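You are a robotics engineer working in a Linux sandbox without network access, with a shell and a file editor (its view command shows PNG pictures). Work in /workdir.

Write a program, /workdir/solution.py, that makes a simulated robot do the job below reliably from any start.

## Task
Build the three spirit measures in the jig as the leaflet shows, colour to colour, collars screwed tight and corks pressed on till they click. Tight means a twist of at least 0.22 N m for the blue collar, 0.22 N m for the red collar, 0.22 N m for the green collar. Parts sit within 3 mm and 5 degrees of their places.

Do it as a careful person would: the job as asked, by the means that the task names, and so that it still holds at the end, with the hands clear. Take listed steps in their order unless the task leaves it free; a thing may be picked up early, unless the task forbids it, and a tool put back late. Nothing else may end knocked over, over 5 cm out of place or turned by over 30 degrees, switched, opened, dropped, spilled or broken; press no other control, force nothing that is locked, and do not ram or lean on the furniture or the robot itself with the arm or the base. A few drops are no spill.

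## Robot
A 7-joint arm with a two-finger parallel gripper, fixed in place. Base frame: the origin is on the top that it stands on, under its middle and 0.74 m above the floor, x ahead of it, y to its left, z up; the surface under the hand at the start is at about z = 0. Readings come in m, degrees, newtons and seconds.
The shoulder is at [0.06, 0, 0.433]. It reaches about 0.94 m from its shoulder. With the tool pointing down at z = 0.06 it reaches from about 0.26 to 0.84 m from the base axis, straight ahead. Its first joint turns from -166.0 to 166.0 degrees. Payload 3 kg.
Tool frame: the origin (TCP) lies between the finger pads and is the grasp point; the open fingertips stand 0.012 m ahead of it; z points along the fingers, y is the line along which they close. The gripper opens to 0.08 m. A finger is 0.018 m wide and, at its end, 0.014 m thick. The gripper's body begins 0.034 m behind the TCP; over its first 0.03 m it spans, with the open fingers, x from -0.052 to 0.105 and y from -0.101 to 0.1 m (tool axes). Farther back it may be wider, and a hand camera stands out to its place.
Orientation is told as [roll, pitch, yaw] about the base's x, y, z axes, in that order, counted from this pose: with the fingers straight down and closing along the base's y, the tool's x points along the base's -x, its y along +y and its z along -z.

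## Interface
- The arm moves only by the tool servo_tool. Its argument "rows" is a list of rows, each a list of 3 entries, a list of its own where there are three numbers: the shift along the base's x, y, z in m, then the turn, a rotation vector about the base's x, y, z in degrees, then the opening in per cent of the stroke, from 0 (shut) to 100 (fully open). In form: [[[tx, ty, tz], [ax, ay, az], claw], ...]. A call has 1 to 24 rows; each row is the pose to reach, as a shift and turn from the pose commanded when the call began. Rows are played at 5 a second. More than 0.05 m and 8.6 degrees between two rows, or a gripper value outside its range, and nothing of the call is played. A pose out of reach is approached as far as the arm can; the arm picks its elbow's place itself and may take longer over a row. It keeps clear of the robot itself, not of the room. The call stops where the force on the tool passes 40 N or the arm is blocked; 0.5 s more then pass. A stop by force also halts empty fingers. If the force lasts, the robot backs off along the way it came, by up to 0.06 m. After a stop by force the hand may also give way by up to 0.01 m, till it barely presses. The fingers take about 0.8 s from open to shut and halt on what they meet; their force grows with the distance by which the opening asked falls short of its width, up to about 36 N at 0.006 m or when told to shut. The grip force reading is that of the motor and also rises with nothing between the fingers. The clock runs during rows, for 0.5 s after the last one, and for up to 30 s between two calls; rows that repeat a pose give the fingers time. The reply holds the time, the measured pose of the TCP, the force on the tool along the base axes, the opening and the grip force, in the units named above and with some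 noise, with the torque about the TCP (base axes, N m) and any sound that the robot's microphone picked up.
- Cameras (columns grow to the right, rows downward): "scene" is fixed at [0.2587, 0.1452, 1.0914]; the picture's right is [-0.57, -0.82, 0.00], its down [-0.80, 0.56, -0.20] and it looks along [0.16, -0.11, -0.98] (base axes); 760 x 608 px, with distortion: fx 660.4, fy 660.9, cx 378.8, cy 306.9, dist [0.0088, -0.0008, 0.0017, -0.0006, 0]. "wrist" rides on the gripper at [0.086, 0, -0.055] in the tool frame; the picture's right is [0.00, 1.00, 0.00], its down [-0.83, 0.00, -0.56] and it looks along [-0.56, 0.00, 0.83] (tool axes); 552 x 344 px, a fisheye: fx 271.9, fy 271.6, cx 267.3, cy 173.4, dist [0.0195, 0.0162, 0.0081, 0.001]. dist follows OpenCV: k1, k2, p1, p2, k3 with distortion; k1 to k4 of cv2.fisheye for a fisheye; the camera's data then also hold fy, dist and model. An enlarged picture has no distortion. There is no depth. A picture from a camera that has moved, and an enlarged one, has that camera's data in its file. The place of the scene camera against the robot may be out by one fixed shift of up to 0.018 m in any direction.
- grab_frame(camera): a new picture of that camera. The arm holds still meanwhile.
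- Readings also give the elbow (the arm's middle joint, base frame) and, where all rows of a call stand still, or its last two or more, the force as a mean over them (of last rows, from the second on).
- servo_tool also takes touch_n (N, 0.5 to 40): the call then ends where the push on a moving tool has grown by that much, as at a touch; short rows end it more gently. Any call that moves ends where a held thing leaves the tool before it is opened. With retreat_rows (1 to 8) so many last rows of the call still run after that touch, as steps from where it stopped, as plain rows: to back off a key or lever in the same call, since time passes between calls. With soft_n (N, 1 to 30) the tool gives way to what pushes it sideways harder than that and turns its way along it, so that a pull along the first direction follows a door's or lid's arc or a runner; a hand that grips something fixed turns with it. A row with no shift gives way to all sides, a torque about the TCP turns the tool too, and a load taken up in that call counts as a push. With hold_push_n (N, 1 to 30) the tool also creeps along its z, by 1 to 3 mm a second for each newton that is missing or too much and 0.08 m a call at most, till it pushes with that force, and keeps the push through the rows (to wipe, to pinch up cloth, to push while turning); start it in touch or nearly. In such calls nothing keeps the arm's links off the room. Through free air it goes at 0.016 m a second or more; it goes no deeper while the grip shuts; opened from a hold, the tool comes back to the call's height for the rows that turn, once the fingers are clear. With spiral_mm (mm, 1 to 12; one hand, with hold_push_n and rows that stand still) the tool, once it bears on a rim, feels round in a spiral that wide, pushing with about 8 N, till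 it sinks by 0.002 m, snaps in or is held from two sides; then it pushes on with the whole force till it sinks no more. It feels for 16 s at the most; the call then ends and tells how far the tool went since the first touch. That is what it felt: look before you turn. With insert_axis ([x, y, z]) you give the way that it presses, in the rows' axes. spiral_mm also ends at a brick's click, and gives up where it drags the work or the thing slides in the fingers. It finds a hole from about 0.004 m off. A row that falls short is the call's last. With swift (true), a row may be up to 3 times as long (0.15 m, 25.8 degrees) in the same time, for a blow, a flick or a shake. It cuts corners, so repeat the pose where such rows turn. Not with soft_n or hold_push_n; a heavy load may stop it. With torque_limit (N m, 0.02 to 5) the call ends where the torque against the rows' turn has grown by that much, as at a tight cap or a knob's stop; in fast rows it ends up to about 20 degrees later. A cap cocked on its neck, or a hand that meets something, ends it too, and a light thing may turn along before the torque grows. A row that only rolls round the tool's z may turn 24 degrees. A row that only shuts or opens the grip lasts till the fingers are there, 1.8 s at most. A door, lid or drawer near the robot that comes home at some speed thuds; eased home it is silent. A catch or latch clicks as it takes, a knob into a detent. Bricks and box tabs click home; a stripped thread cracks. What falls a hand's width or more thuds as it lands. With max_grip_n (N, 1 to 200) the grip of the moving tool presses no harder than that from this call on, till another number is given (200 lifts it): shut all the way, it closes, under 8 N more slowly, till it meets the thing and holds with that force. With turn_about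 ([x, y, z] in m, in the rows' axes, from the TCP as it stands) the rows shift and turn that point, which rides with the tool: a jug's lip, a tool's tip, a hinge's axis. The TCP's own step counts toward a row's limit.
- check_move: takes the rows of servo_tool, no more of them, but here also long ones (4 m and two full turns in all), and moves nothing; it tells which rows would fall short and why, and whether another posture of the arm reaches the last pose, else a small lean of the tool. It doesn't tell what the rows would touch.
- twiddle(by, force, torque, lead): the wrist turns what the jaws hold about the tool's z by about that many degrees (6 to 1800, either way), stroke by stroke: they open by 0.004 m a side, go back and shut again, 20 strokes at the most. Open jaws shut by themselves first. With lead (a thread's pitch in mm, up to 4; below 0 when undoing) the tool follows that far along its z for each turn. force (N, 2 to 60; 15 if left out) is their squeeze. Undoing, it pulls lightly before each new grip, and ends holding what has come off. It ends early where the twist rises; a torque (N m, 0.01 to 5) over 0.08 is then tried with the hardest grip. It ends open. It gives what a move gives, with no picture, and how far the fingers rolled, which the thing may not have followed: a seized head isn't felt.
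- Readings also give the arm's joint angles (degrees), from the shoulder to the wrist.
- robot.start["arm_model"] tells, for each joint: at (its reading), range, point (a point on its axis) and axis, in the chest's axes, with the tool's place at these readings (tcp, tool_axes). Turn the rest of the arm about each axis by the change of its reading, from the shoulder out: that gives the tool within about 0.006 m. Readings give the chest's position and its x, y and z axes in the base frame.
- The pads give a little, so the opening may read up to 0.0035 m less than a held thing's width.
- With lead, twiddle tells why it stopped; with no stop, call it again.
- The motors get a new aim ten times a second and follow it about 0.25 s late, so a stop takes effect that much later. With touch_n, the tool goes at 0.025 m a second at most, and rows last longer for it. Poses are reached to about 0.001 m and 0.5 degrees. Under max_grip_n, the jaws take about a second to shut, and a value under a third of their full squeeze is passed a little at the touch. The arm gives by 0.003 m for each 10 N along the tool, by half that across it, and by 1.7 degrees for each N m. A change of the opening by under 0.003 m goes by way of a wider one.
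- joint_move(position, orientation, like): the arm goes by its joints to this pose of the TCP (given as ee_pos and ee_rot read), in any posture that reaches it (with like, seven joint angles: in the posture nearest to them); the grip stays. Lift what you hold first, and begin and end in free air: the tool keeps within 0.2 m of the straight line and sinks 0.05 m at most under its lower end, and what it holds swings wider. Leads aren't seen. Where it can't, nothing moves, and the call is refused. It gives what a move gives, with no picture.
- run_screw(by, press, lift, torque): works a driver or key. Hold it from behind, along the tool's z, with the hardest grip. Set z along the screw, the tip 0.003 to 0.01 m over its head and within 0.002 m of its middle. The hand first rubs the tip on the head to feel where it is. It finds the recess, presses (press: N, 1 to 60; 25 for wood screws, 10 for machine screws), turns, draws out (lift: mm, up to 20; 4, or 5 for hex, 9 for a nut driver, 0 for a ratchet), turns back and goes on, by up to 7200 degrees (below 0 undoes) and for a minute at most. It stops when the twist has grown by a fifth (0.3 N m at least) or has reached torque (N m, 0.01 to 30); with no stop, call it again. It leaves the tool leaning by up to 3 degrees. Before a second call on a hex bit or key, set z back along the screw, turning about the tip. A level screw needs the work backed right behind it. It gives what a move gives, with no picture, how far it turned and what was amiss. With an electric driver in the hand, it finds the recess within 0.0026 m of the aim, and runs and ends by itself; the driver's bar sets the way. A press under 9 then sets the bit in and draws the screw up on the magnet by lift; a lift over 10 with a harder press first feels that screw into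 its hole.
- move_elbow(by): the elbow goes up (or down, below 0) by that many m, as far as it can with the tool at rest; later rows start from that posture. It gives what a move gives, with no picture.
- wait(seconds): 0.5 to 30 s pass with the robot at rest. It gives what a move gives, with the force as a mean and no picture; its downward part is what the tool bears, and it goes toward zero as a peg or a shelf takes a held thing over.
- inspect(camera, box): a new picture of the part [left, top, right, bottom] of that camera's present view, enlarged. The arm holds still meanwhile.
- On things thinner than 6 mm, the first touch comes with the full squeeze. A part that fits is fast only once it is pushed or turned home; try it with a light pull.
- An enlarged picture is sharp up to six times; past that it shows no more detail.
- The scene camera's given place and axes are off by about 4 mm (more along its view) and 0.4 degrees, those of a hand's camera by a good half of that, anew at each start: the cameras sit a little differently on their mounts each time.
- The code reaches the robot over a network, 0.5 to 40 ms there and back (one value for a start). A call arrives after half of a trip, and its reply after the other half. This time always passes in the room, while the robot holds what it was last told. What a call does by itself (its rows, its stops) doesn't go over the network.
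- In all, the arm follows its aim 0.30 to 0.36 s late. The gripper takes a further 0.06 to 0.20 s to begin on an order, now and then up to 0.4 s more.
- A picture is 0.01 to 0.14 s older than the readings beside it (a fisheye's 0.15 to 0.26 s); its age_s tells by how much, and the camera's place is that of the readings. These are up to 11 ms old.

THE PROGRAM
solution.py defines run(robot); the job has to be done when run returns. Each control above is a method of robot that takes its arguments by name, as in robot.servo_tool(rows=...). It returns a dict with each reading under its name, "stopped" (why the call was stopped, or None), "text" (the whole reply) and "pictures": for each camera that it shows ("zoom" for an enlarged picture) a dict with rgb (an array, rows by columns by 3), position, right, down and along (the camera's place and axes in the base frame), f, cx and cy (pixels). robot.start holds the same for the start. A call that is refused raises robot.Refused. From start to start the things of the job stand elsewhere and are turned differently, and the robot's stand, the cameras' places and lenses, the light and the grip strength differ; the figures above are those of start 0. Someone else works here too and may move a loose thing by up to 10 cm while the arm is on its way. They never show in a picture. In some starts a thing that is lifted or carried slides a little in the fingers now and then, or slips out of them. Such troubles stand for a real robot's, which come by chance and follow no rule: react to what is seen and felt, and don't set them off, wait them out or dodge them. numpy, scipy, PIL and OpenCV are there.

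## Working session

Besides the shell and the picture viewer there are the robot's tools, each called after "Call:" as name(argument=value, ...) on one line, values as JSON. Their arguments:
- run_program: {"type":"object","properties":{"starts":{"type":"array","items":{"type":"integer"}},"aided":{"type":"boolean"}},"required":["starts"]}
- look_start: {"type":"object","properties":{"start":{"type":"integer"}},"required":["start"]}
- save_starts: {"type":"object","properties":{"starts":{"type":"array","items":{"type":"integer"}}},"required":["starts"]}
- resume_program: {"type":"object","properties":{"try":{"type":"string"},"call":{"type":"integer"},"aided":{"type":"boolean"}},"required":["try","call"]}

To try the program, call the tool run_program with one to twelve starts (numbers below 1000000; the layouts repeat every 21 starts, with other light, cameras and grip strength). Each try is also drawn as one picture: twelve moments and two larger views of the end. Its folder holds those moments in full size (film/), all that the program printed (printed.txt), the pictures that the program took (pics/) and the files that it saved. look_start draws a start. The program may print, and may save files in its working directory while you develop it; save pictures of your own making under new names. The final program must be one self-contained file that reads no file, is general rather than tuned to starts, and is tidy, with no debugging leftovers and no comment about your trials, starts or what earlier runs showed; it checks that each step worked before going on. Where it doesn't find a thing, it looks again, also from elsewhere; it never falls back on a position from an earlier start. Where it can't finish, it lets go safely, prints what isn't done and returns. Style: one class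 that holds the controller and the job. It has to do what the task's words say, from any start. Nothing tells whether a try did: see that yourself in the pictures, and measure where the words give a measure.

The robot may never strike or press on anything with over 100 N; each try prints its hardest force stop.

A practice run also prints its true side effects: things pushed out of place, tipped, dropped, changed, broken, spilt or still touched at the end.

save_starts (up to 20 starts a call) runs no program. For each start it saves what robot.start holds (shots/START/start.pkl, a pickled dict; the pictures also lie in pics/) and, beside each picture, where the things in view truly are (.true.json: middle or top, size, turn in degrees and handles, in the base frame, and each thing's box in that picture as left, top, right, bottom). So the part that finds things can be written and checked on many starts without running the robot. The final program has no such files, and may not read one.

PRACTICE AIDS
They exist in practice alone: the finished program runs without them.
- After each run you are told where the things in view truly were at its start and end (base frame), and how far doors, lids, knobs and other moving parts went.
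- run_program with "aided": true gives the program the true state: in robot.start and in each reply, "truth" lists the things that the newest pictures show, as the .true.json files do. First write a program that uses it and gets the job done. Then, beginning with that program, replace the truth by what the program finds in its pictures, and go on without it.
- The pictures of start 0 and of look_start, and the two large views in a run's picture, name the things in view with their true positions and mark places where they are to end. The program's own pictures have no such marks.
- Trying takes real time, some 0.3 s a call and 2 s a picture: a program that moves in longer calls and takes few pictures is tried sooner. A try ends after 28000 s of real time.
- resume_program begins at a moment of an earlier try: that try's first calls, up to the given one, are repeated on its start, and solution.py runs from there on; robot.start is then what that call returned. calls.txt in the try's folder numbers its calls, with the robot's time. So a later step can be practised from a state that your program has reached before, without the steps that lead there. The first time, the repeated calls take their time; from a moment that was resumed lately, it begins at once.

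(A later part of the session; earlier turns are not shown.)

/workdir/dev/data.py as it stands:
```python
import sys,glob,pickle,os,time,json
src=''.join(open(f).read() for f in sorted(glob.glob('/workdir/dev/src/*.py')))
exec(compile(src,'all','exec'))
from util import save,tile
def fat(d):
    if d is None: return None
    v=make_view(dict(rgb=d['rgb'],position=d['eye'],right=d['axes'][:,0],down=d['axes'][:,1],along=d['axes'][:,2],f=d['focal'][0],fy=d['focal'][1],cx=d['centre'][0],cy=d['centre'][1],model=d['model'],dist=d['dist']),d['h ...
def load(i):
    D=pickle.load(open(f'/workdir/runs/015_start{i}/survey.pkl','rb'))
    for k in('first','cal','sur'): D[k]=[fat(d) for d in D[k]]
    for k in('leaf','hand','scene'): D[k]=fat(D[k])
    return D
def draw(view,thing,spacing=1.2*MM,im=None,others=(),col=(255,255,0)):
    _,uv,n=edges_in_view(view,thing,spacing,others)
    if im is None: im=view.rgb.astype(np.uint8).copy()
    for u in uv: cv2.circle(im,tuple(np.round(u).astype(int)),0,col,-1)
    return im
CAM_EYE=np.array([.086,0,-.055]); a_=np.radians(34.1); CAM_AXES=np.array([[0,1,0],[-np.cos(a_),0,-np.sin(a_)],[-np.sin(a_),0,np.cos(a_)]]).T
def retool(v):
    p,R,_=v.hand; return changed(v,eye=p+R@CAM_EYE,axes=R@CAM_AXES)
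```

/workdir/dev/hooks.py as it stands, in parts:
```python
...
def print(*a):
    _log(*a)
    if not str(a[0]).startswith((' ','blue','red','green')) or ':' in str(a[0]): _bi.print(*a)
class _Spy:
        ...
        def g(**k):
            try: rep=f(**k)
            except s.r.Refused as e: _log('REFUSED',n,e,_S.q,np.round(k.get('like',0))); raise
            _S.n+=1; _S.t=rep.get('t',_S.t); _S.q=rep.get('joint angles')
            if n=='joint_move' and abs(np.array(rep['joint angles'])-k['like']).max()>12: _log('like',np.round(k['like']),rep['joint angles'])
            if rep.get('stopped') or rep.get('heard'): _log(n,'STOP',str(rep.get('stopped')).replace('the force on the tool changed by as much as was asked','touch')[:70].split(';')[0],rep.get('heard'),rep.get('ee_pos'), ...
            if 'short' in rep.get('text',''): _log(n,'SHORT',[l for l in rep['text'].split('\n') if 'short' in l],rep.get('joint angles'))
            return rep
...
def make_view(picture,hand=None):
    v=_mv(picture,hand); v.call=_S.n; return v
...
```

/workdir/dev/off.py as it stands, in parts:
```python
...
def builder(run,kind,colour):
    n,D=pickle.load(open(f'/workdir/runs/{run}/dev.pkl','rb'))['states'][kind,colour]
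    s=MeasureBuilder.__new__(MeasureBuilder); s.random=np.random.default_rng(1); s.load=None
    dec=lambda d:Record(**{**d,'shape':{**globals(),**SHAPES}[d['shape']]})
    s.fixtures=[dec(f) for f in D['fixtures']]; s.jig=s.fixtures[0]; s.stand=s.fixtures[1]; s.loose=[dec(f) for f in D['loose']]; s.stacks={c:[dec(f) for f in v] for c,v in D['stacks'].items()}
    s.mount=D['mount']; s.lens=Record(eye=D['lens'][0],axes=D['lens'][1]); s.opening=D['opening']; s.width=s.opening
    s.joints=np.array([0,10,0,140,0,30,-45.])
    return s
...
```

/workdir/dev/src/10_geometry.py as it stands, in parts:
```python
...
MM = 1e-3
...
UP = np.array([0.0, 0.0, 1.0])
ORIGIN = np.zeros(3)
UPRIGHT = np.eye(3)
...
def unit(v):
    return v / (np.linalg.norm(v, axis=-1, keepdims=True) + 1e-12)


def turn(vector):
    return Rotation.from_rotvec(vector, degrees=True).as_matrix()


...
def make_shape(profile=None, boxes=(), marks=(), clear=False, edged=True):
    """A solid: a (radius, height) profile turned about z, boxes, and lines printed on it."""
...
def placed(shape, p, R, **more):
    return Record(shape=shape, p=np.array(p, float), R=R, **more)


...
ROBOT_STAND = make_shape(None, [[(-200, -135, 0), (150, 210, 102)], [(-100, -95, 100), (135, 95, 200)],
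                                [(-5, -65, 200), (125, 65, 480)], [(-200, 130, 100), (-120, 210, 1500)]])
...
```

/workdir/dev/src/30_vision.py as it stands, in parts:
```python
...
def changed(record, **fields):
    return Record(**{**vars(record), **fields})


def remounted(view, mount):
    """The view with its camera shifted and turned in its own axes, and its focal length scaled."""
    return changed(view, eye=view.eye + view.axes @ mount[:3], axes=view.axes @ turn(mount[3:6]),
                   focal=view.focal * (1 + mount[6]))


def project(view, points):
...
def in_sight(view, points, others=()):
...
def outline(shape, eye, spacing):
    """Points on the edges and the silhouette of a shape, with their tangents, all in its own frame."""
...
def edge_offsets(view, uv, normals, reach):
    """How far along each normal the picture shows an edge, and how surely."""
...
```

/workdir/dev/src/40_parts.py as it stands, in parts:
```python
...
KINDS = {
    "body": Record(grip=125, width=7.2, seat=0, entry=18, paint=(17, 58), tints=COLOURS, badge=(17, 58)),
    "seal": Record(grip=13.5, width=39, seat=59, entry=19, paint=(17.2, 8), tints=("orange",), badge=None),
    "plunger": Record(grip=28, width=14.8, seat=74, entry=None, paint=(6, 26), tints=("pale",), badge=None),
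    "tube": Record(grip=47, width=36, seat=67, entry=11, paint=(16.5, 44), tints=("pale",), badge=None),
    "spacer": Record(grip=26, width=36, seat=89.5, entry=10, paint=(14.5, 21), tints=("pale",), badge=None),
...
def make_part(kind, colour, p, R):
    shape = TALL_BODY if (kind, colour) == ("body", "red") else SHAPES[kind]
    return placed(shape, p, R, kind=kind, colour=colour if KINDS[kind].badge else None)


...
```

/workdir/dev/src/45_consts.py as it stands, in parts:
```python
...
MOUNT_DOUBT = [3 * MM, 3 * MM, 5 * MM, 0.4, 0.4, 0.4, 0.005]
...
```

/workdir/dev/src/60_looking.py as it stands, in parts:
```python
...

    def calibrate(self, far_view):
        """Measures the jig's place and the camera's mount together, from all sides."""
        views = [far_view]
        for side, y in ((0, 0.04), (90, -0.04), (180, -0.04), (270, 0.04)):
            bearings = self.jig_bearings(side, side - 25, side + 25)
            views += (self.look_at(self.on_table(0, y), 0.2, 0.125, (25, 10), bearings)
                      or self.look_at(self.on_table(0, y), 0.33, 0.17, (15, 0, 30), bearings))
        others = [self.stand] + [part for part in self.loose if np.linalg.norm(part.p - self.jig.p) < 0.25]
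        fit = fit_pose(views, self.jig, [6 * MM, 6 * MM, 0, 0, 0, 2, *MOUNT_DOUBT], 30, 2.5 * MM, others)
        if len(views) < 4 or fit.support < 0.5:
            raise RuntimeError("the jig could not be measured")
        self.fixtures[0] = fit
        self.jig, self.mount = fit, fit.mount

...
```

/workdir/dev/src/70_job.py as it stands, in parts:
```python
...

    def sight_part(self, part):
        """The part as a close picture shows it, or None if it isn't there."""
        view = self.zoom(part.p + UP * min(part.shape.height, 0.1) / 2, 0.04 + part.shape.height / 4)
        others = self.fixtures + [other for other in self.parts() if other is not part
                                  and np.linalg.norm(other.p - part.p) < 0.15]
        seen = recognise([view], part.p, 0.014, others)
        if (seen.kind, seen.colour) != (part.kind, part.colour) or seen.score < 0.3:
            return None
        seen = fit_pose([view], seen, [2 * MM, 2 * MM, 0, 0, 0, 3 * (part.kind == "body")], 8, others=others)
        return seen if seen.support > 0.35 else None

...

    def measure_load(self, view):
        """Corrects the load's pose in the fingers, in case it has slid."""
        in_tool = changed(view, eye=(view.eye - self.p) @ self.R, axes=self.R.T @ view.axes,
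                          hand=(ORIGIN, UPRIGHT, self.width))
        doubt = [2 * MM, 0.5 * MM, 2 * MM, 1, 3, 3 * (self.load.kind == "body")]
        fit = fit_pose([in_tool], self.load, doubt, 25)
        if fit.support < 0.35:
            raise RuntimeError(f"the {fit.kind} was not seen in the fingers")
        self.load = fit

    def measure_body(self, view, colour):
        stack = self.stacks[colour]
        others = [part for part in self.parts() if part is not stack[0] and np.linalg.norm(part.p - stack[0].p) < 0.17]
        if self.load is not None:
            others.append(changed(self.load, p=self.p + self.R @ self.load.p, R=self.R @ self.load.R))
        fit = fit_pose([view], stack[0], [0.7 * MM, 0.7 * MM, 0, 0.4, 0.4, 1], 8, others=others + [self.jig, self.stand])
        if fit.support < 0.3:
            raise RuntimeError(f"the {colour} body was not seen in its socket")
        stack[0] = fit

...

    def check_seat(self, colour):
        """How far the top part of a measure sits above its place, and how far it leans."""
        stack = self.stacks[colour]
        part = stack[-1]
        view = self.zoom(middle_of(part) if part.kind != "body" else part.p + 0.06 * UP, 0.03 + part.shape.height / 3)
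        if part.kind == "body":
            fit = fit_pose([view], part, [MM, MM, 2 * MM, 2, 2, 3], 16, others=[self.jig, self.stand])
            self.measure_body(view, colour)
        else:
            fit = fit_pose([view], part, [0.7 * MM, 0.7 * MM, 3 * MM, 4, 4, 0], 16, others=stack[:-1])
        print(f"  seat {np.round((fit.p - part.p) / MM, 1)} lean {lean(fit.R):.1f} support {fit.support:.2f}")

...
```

```bash
cd /workdir/dev && ls ../runs/020_start8/pics | sed -n 9,16p; cat > ba2.py <<'E'
from data import *
from PIL import Image
np.set_printoptions(precision=2,suppress=True,linewidth=200)
def getview(run,d):
    rgb=np.array(Image.open(glob.glob(f'/workdir/runs/{run}/pics/{d["call"]:03d}_*.png')[0]).convert('RGB'))
    v=make_view(dict(rgb=rgb,position=d['eye'],right=d['axes'][:,0],down=d['axes'][:,1],along=d['axes'][:,2],f=d['focal'][0],fy=d['focal'][1],cx=d['centre'][0],cy=d['centre'][1],model=d['model'],dist=d['dist']),d['hand']); v.rgb=None; v.grain=None; return v
def jigfn(x0,x1,hy,pitch,bx,by,h,l0,l1,ly,t=8):
    boxes, marks = [[(x0, -hy, 0), (x1, hy, t)]], []
    for y in (pitch,0,-pitch):
        boxes.append([(-bx, y - by, t), (bx, y + by, h)])
        label = [(l0, y - ly, t), (l1, y - ly, t), (l1, y + ly, t), (l0, y + ly, t)]
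        marks += zip(label, label[1:])
    return make_shape(None, boxes, marks)
def bodyfn(r0,z0,r1,z1,r2,z2,z3,r3,z4,r4,z5,rs,top,bl,bw,b0,b1,tall=0):
    top+=tall
    return make_shape([(0, 0), (r0, 0), (r0, z0), (r1, z0), (r1, z1), (r2, z2), (r2, z3), (r3, z3),(r3, z4), (r4, z5), (rs, z5), (rs, top - 1.3), (2.4, top), (0, top)],[[(15, -bw, b0), (bl, bw, b1)], [(-bl, -bw, b0), (-15, bw, b1)]])
FN=dict(jig=(jigfn,dict(x0=-63.75,x1=49.3,hy=150.5,pitch=94,bx=32,by=29,h=21.5,l0=-61.2,l1=-47.9,ly=42.4)),
 body=(bodyfn,dict(r0=15,z0=9,r1=11.4,z1=40,r2=20,z2=48,z3=58,r3=14.25,z4=72,r4=12.3,z5=74,rs=3.6,top=149,bl=44,bw=4,b0=.5,b1=8)),
 seal=(lambda a,b,h:make_shape([(a,0),(b,0),(b,h),(a,h)]),dict(a=15,b=19.5,h=8)),
 plunger=(lambda a,b,c,h0,h:make_shape([(a,0),(b,0),(b,h0),(c,h0),(c,h),(a,h)]),dict(a=4.4,b=11.4,c=7.4,h0=4,h=26)),
 tube=(lambda a,b,h:make_shape([(a,0),(b,0),(b,h),(a,h)],clear=True),dict(a=15.1,b=18,h=44)),
 spacer=(lambda a,b,c,h0,h:make_shape([(a,0),(b,0),(b,h0),(c,h0),(c,h),(a,h)]),dict(a=10.8,b=14.3,c=18,h0=6,h=21)),
 collar=(lambda a,b,c,h0,h:make_shape([(a,0),(b,0),(b,h0),(c,h),(a,h)]),dict(a=4.35,b=21.7,c=17,h0=11,h=14)),
 cork=(lambda a,b,c,d,h0,h:make_shape([(a,0),(b,0),(b,h0),(c,h0),(d,h),(a,h)]),dict(a=4.4,b=12.5,c=10.5,d=9.2,h0=8,h=30)))
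keys=[(k,n) for k in FN for n in FN[k][1]]+[('seat',k) for k in KINDS if k!='body']; ix={k:i for i,k in enumerate(keys)}; nd=len(keys)
D=np.array([FN[k][1][n] if k!='seat' else 0. for k,n in keys],float); D0=D.copy()
def shape(kind,tall,D):
    kw={n:D[ix[kind,n]] for n in FN[kind][1]}
    if tall: kw['tall']=15
    return FN[kind][0](**kw)
runs=[]; stand=placed(ROBOT_STAND,ORIGIN,UPRIGHT)
for run in sys.argv[1:]:
    F=pickle.load(open(f'/workdir/runs/{run}/dev.pkl','rb'))['fits']; G=[]; m0=None
    for f in F:
        if f['who']=='calibrate': m0=f['fit']['mount']; kind='jig'; vs=[getview(run,v) for v in f['views']]; free=[0,1,5]
        elif f['who'] in('sight_part','measure_body','check_seat','measure_load') and f['fit']['support']>.45:
            kind=f['fit']['kind']
            if f['who']=='check_seat' and kind=='body' or f['who']=='measure_load': continue
            v=getview(run,f['views'][0]); ax=v.axes@turn(m0[3:6]).T; vs=[changed(v,axes=ax,eye=v.eye-ax@m0[:3],focal=v.focal/(1+m0[6]))]
            free=[0,1]+[5]*(kind=='body')+[3,4]*(f['who']!='sight_part')
        else: continue
        p=f['fit']['p'].copy()
        if f['who']=='check_seat': p[2]=f['init']['p'][2]
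        if f['who']=='measure_body' and len([o for o in f['others'] if np.linalg.norm(o['p'][:2]-p[:2])<.01 and o['p'][2]<.15])>0: continue
        G.append(Record(kind=kind,tall=kind=='body' and f['fit']['colour']=='red',views=vs,p=p,R=f['fit']['R'],free=free,seat=f['who']=='check_seat',who=f['who'],others=[make_part(o['kind'],o['colour'],o['p'],o['R']) for o in f['others'] if np.linalg.norm(o['p'][:2]-p[:2])<(.2 if kind=='jig' else .08)]+[stand]))
    runs.append(Record(G=G,mount=m0.copy(),m0=m0,name=run))
SC=np.array([1e-3]*3+[1.]*3); MD=np.array(MOUNT_DOUBT)
for it,reach in enumerate((5,4,3,2.5,2.5)):
    S={}
    for k in FN:
        for tall in ((0,1) if k=='body' else (0,)):
            S[k,tall]=(shape(k,tall,D),{n:shape(k,tall,D+1e-4*np.eye(nd)[ix[k,n]]) for n in FN[k][1]})
    N=nd+7*len(runs); H=np.zeros((N,N)); g=np.zeros(N); H[:nd,:nd]=np.eye(nd); g[:nd]=D0-D; back=[]; res=[]
    for ri,r in enumerate(runs):
        mi=nd+7*ri+np.arange(7); H[mi,mi]+=1; g[mi]-=r.mount/MD
        for G in r.G:
            sh,dsh=S[G.kind,int(G.tall)]; P=G.p+(UP*D[ix['seat',G.kind]]*1e-3 if G.seat else 0); T=placed(sh,P,G.R); rows=[];gaps=[];ws=[]
            idx=[ix[G.kind,n] for n in dsh]+([ix['seat',G.kind]] if G.seat else [])+list(mi); sp=(2.5 if G.kind=='jig' else 1.3)*MM
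            for v in G.views:
                vv=remounted(v,r.mount); eye=(vv.eye-T.p)@T.R
                pts,tan=outline(sh,eye,sp); W=pts@T.R.T+T.p; m=in_sight(vv,W,[T,*G.others])
                if m.sum()<10: continue
                W=W[m]; uv=project(vv,W); n=unit(project(vv,W+tan[m]@T.R.T*1e-4)-uv)[:,::-1]*[1,-1]
                gap,w=edge_offsets(v,uv,n,reach); cols=[]; d=lambda V,W2:((project(V,W2)-uv)*n).sum(1)
                for s2 in dsh.values():
                    pk=outline(s2,eye,sp)[0]; cols.append(d(vv,pk[m]@T.R.T+T.p)/1e-4 if len(pk)==len(pts) else 0*gap)
                if G.seat: cols.append(d(vv,W+UP*1e-5)/.01)
                for i in range(7): cols.append(d(remounted(v,r.mount+np.eye(7)[i]*MD*.01),W)/.01)
                for i in G.free:
                    x=np.eye(6)[i]*SC*.01; cols.append(d(vv,(W-T.p)@turn(x[3:]).T+T.p+x[:3])/.01)
                rows.append(np.column_stack(cols));gaps.append(gap);ws.append(w)
            J=np.vstack(rows);gap=np.concatenate(gaps);w0=np.concatenate(ws);w=0.1*w0/(1+(gap/(0.3*reach))**2)**2; res.append(gap[w0>.5])
            A=J.T@(J*w[:,None]);b=J.T@(w*gap);k=len(idx); Ci=np.linalg.inv(A[k:,k:]+np.eye(len(G.free)))
            H[np.ix_(idx,idx)]+=A[:k,:k]-A[:k,k:]@Ci@A[k:,:k]; g[idx]+=b[:k]-A[:k,k:]@Ci@b[k:]; back.append((G,idx,Ci,A[k:,:k],b[k:]))
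    st=np.linalg.solve(H,g); D+=st[:nd]
    for ri,r in enumerate(runs): r.mount=r.mount+st[nd+7*ri:nd+7*ri+7]*MD
    for G,idx,Ci,A,b in back:
        x=np.zeros(6); x[G.free]=Ci@(b-A@st[idx]); x*=SC; G.p=G.p+x[:3]; G.R=turn(x[3:])@G.R
    print(it,np.median(abs(np.concatenate(res))).round(3),flush=True)
for k in [*FN,'seat']: print(k,{n:round(float(D[i]),2) for (kk,n),i in ix.items() if kk==k})
for r in runs: print(r.name,(r.mount-r.m0)*[1e3,1e3,1e3,1,1,1,100],r.mount[6]*100,r.G[0].p*1e3)
E
time python ba2.py 020_start2 020_start4 020_start6 020_start7 020_start8 020_start9 020_start1
```

```text
007_zoom.json
007_zoom.png
011_zoom.json
011_zoom.png
015_zoom.json
015_zoom.png
018_zoom.json
018_zoom.pngTraceback (most recent call last):
  File "/workdir/dev/ba2.py", line 35, in <module>
    if f['who']=='calibrate': m0=f['fit']['mount']; kind='jig'; vs=[getview(run,v) for v in f['views']]; free=[0,1,5]
                                                                    ~~~~~~~^^^^^^^
  File "/workdir/dev/ba2.py", line 5, in getview
    rgb=np.array(Image.open(glob.glob(f'/workdir/runs/{run}/pics/{d["call"]:03d}_*.png')[0]).convert('RGB'))
                            ~~~~~~~~~~~~~~~~~~~~~~~~~~~~~~~~~~~~~~~~~~~~~~~~~~~~~~~~~~~~^^^
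IndexError: list index out of range

real	0m2.188s
user	0m1.316s
sys	0m0.353s
```

```bash
cd /workdir/dev && head -8 ../runs/020_start8/calls.txt; sed -i 's/{d\["call"\]:03d}/{d["call"]+1:03d}/' ba2.py; time python ba2.py 020_start2 020_start4 020_start6 020_start7 020_start8 020_start9 020_start1
```

```text
1 0.1 s grab_frame
2 2.4 s servo_tool
3 2.4 s grab_frame
4 8.7 s joint_move
5 9.9 s wait
6 9.9 s inspect
7 14.4 s joint_move
8 15.7 s waitTraceback (most recent call last):
  File "/workdir/dev/ba2.py", line 35, in <module>
    if f['who']=='calibrate': m0=f['fit']['mount']; kind='jig'; vs=[getview(run,v) for v in f['views']]; free=[0,1,5]
                                                                    ~~~~~~~^^^^^^^
  File "/workdir/dev/ba2.py", line 5, in getview
    rgb=np.array(Image.open(glob.glob(f'/workdir/runs/{run}/pics/{d["call"]+1:03d}_*.png')[0]).convert('RGB'))
                            ~~~~~~~~~~~~~~~~~~~~~~~~~~~~~~~~~~~~~~~~~~~~~~~~~~~~~~~~~~~~~~^^^
IndexError: list index out of range

real	0m1.484s
user	0m1.500s
sys	0m0.129s
```

```bash
cd /workdir/dev && python - <<'E'
s=open('ba2.py').read()
s=s.replace("""glob.glob(f'/workdir/runs/{run}/pics/{d["call"]+1:03d}_*.png')[0]""","zoomfile(run,d['call'])")
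s=s.replace("def getview(","""def zoomfile(run,call):
    calls=[int(l.split()[0]) for l in open(f'/workdir/runs/{run}/calls.txt') if 'inspect' in l]
    fs=sorted(glob.glob(f'/workdir/runs/{run}/pics/*_zoom.png'),key=lambda f:int(os.path.basename(f).split('_')[0]))
    return fs[calls.index(call)-len(calls)]
def getview(""")
open('ba2.py','w').write(s)
E
time python ba2.py 020_start2 020_start4 020_start6 020_start7 020_start8 020_start9 020_start1
```

```text
0 0.757
1 0.486
2 0.391
3 0.347
4 0.33
jig {'x0': -64.12, 'x1': 49.58, 'hy': 151.61, 'pitch': 95.04, 'bx': 32.04, 'by': 29.04, 'h': 21.86, 'l0': -61.2, 'l1': -48.06, 'ly': 42.56}
body {'r0': 15.03, 'z0': 8.66, 'r1': 11.39, 'z1': 40.0, 'r2': 20.05, 'z2': 48.58, 'z3': 58.06, 'r3': 14.5, 'z4': 71.31, 'r4': 12.51, 'z5': 74.13, 'rs': 3.83, 'top': 149.47, 'bl': 43.87, 'bw': 3.82, 'b0': -0.1, 'b1': 6.96}
seal {'a': 15.05, 'b': 19.59, 'h': 7.35}
plunger {'a': 4.47, 'b': 11.5, 'c': 7.5, 'h0': 3.81, 'h': 25.81}
tube {'a': 15.19, 'b': 17.98, 'h': 43.91}
spacer {'a': 10.98, 'b': 14.83, 'c': 17.99, 'h0': 6.02, 'h': 21.02}
collar {'a': 4.37, 'b': 21.89, 'c': 16.98, 'h0': 11.2, 'h': 14.11}
cork {'a': 4.37, 'b': 12.49, 'c': 10.5, 'd': 9.2, 'h0': 8.01, 'h': 29.99}
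seat {'seal': 0.28, 'plunger': 0.19, 'tube': -0.01, 'spacer': 0.36, 'collar': 0.14, 'cork': 0.63}
020_start2 [-0.04  0.2  -1.17  0.06  0.01 -0.14 -0.33] 0.1372258754758454 [265.   299.78   0.  ]
020_start4 [ 0.36 -0.15 -1.35 -0.03 -0.03 -0.28 -0.17] 0.07701971765297623 [257.91 116.67   0.  ]
020_start6 [-0.34  0.   -1.73 -0.    0.09 -0.2   0.09] 0.051763730205672064 [264.96 199.99   0.  ]
020_start7 [ 0.1   0.26 -0.94  0.04 -0.   -0.16 -0.28] -0.01569483581326428 [328.79 -45.87   0.  ]
020_start8 [-0.1   0.62 -0.89  0.15  0.01 -0.06 -0.42] 0.05153984277179884 [265.14 299.94   0.  ]
020_start9 [-0.3   0.15 -0.61  0.02  0.06 -0.08 -0.23] 0.12285228388746422 [265.   399.81   0.  ]
020_start1 [-0.2   0.1  -1.88  0.02  0.06 -0.18 -0.  ] 0.11887664990154043 [265.   300.03   0.  ]
real	1m34.781s
user	1m31.679s
sys	0m5.210s
```

```bash
cd /workdir/dev && sed -i 's/^SC=np.array(\[1e-3\]\*3+\[1.\]\*3); MD=np.array(MOUNT_DOUBT)/SC=np.array([1e-3]*3+[1.]*3); MD=np.array(MOUNT_DOUBT); MD[6]=1e-5/; s/mount=m0.copy()/mount=m0*[1,1,1,1,1,1,0]/; s/enumerate((5,4,3,2.5,2.5))/enumerate((6,5,4,3,2.5,2.5,2.5,2.5))/' ba2.py && time python ba2.py 020_start2 020_start4 020_start6 020_start7 020_start8 020_start9 020_start1 020_start3 020_start5
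```

```text
0 0.816
1 0.488
2 0.387
3 0.345
4 0.318
5 0.306
6 0.298
7 0.292
jig {'x0': -64.06, 'x1': 49.48, 'hy': 151.7, 'pitch': 95.07, 'bx': 32.05, 'by': 29.05, 'h': 21.87, 'l0': -61.2, 'l1': -48.06, 'ly': 42.57}
body {'r0': 15.02, 'z0': 8.64, 'r1': 11.39, 'z1': 40.0, 'r2': 20.05, 'z2': 48.65, 'z3': 58.14, 'r3': 14.51, 'z4': 71.23, 'r4': 12.57, 'z5': 74.2, 'rs': 3.83, 'top': 149.23, 'bl': 43.79, 'bw': 3.77, 'b0': -0.13, 'b1': 6.85}
seal {'a': 15.07, 'b': 19.61, 'h': 7.22}
plunger {'a': 4.47, 'b': 11.51, 'c': 7.5, 'h0': 3.82, 'h': 25.85}
tube {'a': 15.15, 'b': 17.97, 'h': 43.99}
spacer {'a': 10.98, 'b': 14.85, 'c': 17.99, 'h0': 6.02, 'h': 21.05}
collar {'a': 4.38, 'b': 21.87, 'c': 16.98, 'h0': 11.13, 'h': 14.01}
cork {'a': 4.37, 'b': 12.5, 'c': 10.51, 'd': 9.2, 'h0': 8.03, 'h': 30.03}
seat {'seal': -0.08, 'plunger': 0.16, 'tube': -0.03, 'spacer': 0.37, 'collar': 0.08, 'cork': 0.6}
020_start2 [ 0.29  0.58 -1.07  0.18 -0.08 -0.07 -0.47] -1.1045891230412317e-06 [265.   299.78   0.  ]
020_start4 [ 0.38 -0.17 -1.29 -0.03 -0.02 -0.31 -0.25] 8.121010775363079e-07 [257.94 116.71   0.  ]
020_start6 [-0.31  0.   -1.7  -0.    0.09 -0.2   0.04] 1.941246405881589e-07 [264.95 199.98   0.  ]
020_start7 [ 0.08  0.32 -1.03  0.05  0.01 -0.18 -0.27] -1.1064471951933549e-06 [328.78 -45.87   0.  ]
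020_start8 [-0.1   0.93 -0.89  0.24  0.01 -0.04 -0.47] -2.399610320869036e-06 [265.12 299.93   0.  ]
020_start9 [-0.24  0.16 -0.33  0.03  0.05 -0.06 -0.36] 7.918765320455845e-07 [265.01 399.81   0.  ]
020_start1 [-0.22  0.06 -1.78  0.01  0.08 -0.21 -0.12] 2.334497435884765e-06 [264.96 300.03   0.  ]
020_start3 [-0.32  0.84 -1.14  0.22  0.08 -0.08 -0.45] -8.532247981627806e-07 [399.31  24.86   0.  ]
020_start5 [ 0.31  0.28 -0.48  0.02 -0.07  0.13 -0.2 ] -5.516669441669237e-07 [364.17 -10.45   0.  ]
real	2m37.648s
user	2m39.387s
sys	0m5.010s
```

```bash
cd /workdir && for k in body seal plunger tube spacer collar cork; do echo -n "$k: "; cat runs/020_start*/log.txt | grep "  $k touched" | awk '{printf "%s%s%s ", substr($5,1,1), $7, ($8=="None"?"":"!")}'; echo; done; cat runs/020_start*/log.txt | grep measure_load | sed 's/.*measure_load //; s/p \[[^]]*\] //' | tr -d '[]' | awk '{if ($3*$3+$5*$5>3.5 || $8*$8>1.5 || $7*$7>1.5 || $11<0.45) print}'; cat runs/020_start*/log.txt | grep -c measure_load; grep -h "recognise" runs/020_start*/log.txt | awk '{print $4,$6}' | sort -k1,1 -k2,2n | awk '{if($1!=p){printf "\n%s",$1;n=0};p=$1;if(n++<4)printf " %s",$2}'; echo;  grep -h "sight_part" runs/020_start*/log.txt | awk '{print $5,$NF}' | sort -k1,1 -k2,2n | awk '{if($1!=p){printf "\n%s",$1;n=0};p=$1;if(n++<4)printf " %s",$2}'; grep -h "loose" runs/020_start*/log.txt | cut -c1-22 | tr '\n' ' '
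```

```text
body: F-1.0 T-0.2 T-0.9 T-1.0 T-1.0 T-0.7 T-0.8 T-0.9 T-1.0 T-0.8 T-0.5 T-0.4 T-0.6 T-0.1 T-0.5 T-0.3 T-0.7 T-0.9 F-0.8 T-0.2 T-0.3 T-0.9 
seal: F-0.2 F-0.1 F-0.1 F0.2 F-0.1 F-1.3 F0.3 F0.3 F-0.4 F-0.5 F0.1 F-0.3 F0.5 F-0.2 
plunger: F-0.3 F0.2 F0.9 F-0.1 F1.0 F0.3 F0.7 F0.4 F-0.2 F-0.2 F0.4 
tube: F0.8 F0.3 F-0.4 F0.1 F-1.8 F-1.4 F-0.6 T-1.6 
spacer: T-1.1 T-0.6 
collar: T2.9 T2.7 T2.7 T2.6 T2.7 T2.7 
cork: F-0.5! F-0.2! T-0.4! T-0.4! 
tube d -2.3  0.3  1.2 rot -0.4 -0.  -0.  sup 0.61
tube d -1.9 -0.1  2.4 rot -0.2 -0.4 -0.  sup 0.57
67

body 0.75 0.77 0.78 0.78
collar 0.75 0.80 0.81 0.82
cork 0.83 0.84 0.84 0.85
plunger 0.84 0.84 0.84 0.86
seal 0.75 0.80 0.90 0.90
spacer 0.83 0.97
tube 0.51 0.62 0.62 0.62

body 0.69 0.70 0.71 0.72
collar 0.61 0.63 0.63 0.67
cork 0.71 0.72 0.73 0.80
plunger 0.74 0.76 0.78 0.80
seal 0.51 0.59 0.59 0.61
spacer 0.59 0.76
tube 0.40 0.42 0.45 0.47[33 50] loose 19 [('se [33 54] loose 19 [('se [34 55] loose 19 [('se [33 51] loose 19 [('sp [33 50] loose 19 [('se [33 48] loose 19 [('se [226 425] loose 13 [(' [33 51] loose 19 [('se [33 51] loose 19 [('se [34 56] loose 19 [('se [132 235] loose 16 [(' [160 289] loose 16 [(' [190 344] loose 16 [(' [218 400] loose 16 [(' 
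```

```bash
cd /workdir && grep -H "measure_load tube" runs/020_start*/log.txt runs/019_start0/log.txt | cut -c1-140; python - <<'E'
import cv2,numpy as np,re,glob
L=[]
for r in ['019_start0','020_start2','020_start7','020_start8']:
    for l in open(f'runs/{r}/log.txt'):
        if 'measure_load tube' in l:
            d=np.array(re.search(r' d \[([^\]]*)\]',l).group(1).split(),float); L.append((-np.linalg.norm(d),r,re.search(r'fit\d+',l).group(0)))
L.sort(); a=[cv2.resize(cv2.imread(f'runs/{r}/{f}.jpg')[200:552,100:452],(700,700),interpolation=cv2.INTER_CUBIC) for _,r,f in L[:3]+L[-1:]]; print(L[:3],L[-1])
cv2.imwrite('/tmp/a.png',np.vstack([np.hstack(a[:2]),np.hstack(a[2:])]))
E
```

```text
runs/020_start2/log.txt:[256 509]     fit040 measure_load tube p [-0.9  0.  49.8] d [-0.8  0.   1.2] rot [-0.1 -0.1  0. ] sup 0.61
runs/020_start2/log.txt:[278 545]     fit044 measure_load tube p [-1.6  0.3 49.4] d [-2.3  0.3  1.2] rot [-0.4 -0.  -0. ] sup 0.61
runs/020_start7/log.txt:[298 692]     fit040 measure_load tube p [ 0.2  0.1 48.6] d [-0.3  0.1  1.1] rot [-0.2  0.   0. ] sup 0.61
runs/020_start7/log.txt:[319 726]     fit044 measure_load tube p [-10.2  -0.2  47. ] d [-0.6 -0.2  1.2] rot [-0.1  0.   0. ] sup 0.55
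runs/020_start7/log.txt:[343 770]     fit048 measure_load tube p [-11.8  -0.1  49.4] d [-1.9 -0.1  2.4] rot [-0.2 -0.4 -0. ] sup 0.57
runs/020_start8/log.txt:[272 503]     fit040 measure_load tube p [-19.2   0.   45.6] d [-1.4  0.   0.9] rot [-0.1 -0.5  0. ] sup 0.62
runs/020_start8/log.txt:[292 535]     fit044 measure_load tube p [-1.2 -0.1 49.2] d [-1.1 -0.1  1.1] rot [-0.  -0.2 -0. ] sup 0.58
runs/020_start8/log.txt:[313 573]     fit048 measure_load tube p [-10.4   0.1  48.2] d [-0.7  0.1  1. ] rot [-0.2 -0.3 -0. ] sup 0.61
runs/019_start0/log.txt:[330 560]     fit030 measure_load tube p [-0.9  0.3 51.5] d [-0.8  0.3  4. ] rot [ 0.1 -1.6 -0. ] sup 0.49
runs/019_start0/log.txt:[352 597]     fit034 measure_load tube p [-0.9  0.2 48.3] d [-0.5  0.2  0.8] rot [0.2 0.1 0. ] sup 0.51
runs/019_start0/log.txt:[383 646]     fit038 measure_load tube p [ 0.1 -0.1 48.8] d [-0.3 -0.1  1. ] rot [ 0.3 -0.  -0. ] sup 0.51
[(np.float64(-4.090232267243512), '019_start0', 'fit030'), (np.float64(-3.0626785662227105), '020_start7', 'fit048'), (np.float64(-2.611512971440119), '020_start2', 'fit044')] (np.float64(-0.9643650760992956), '019_start0', 'fit034')
```

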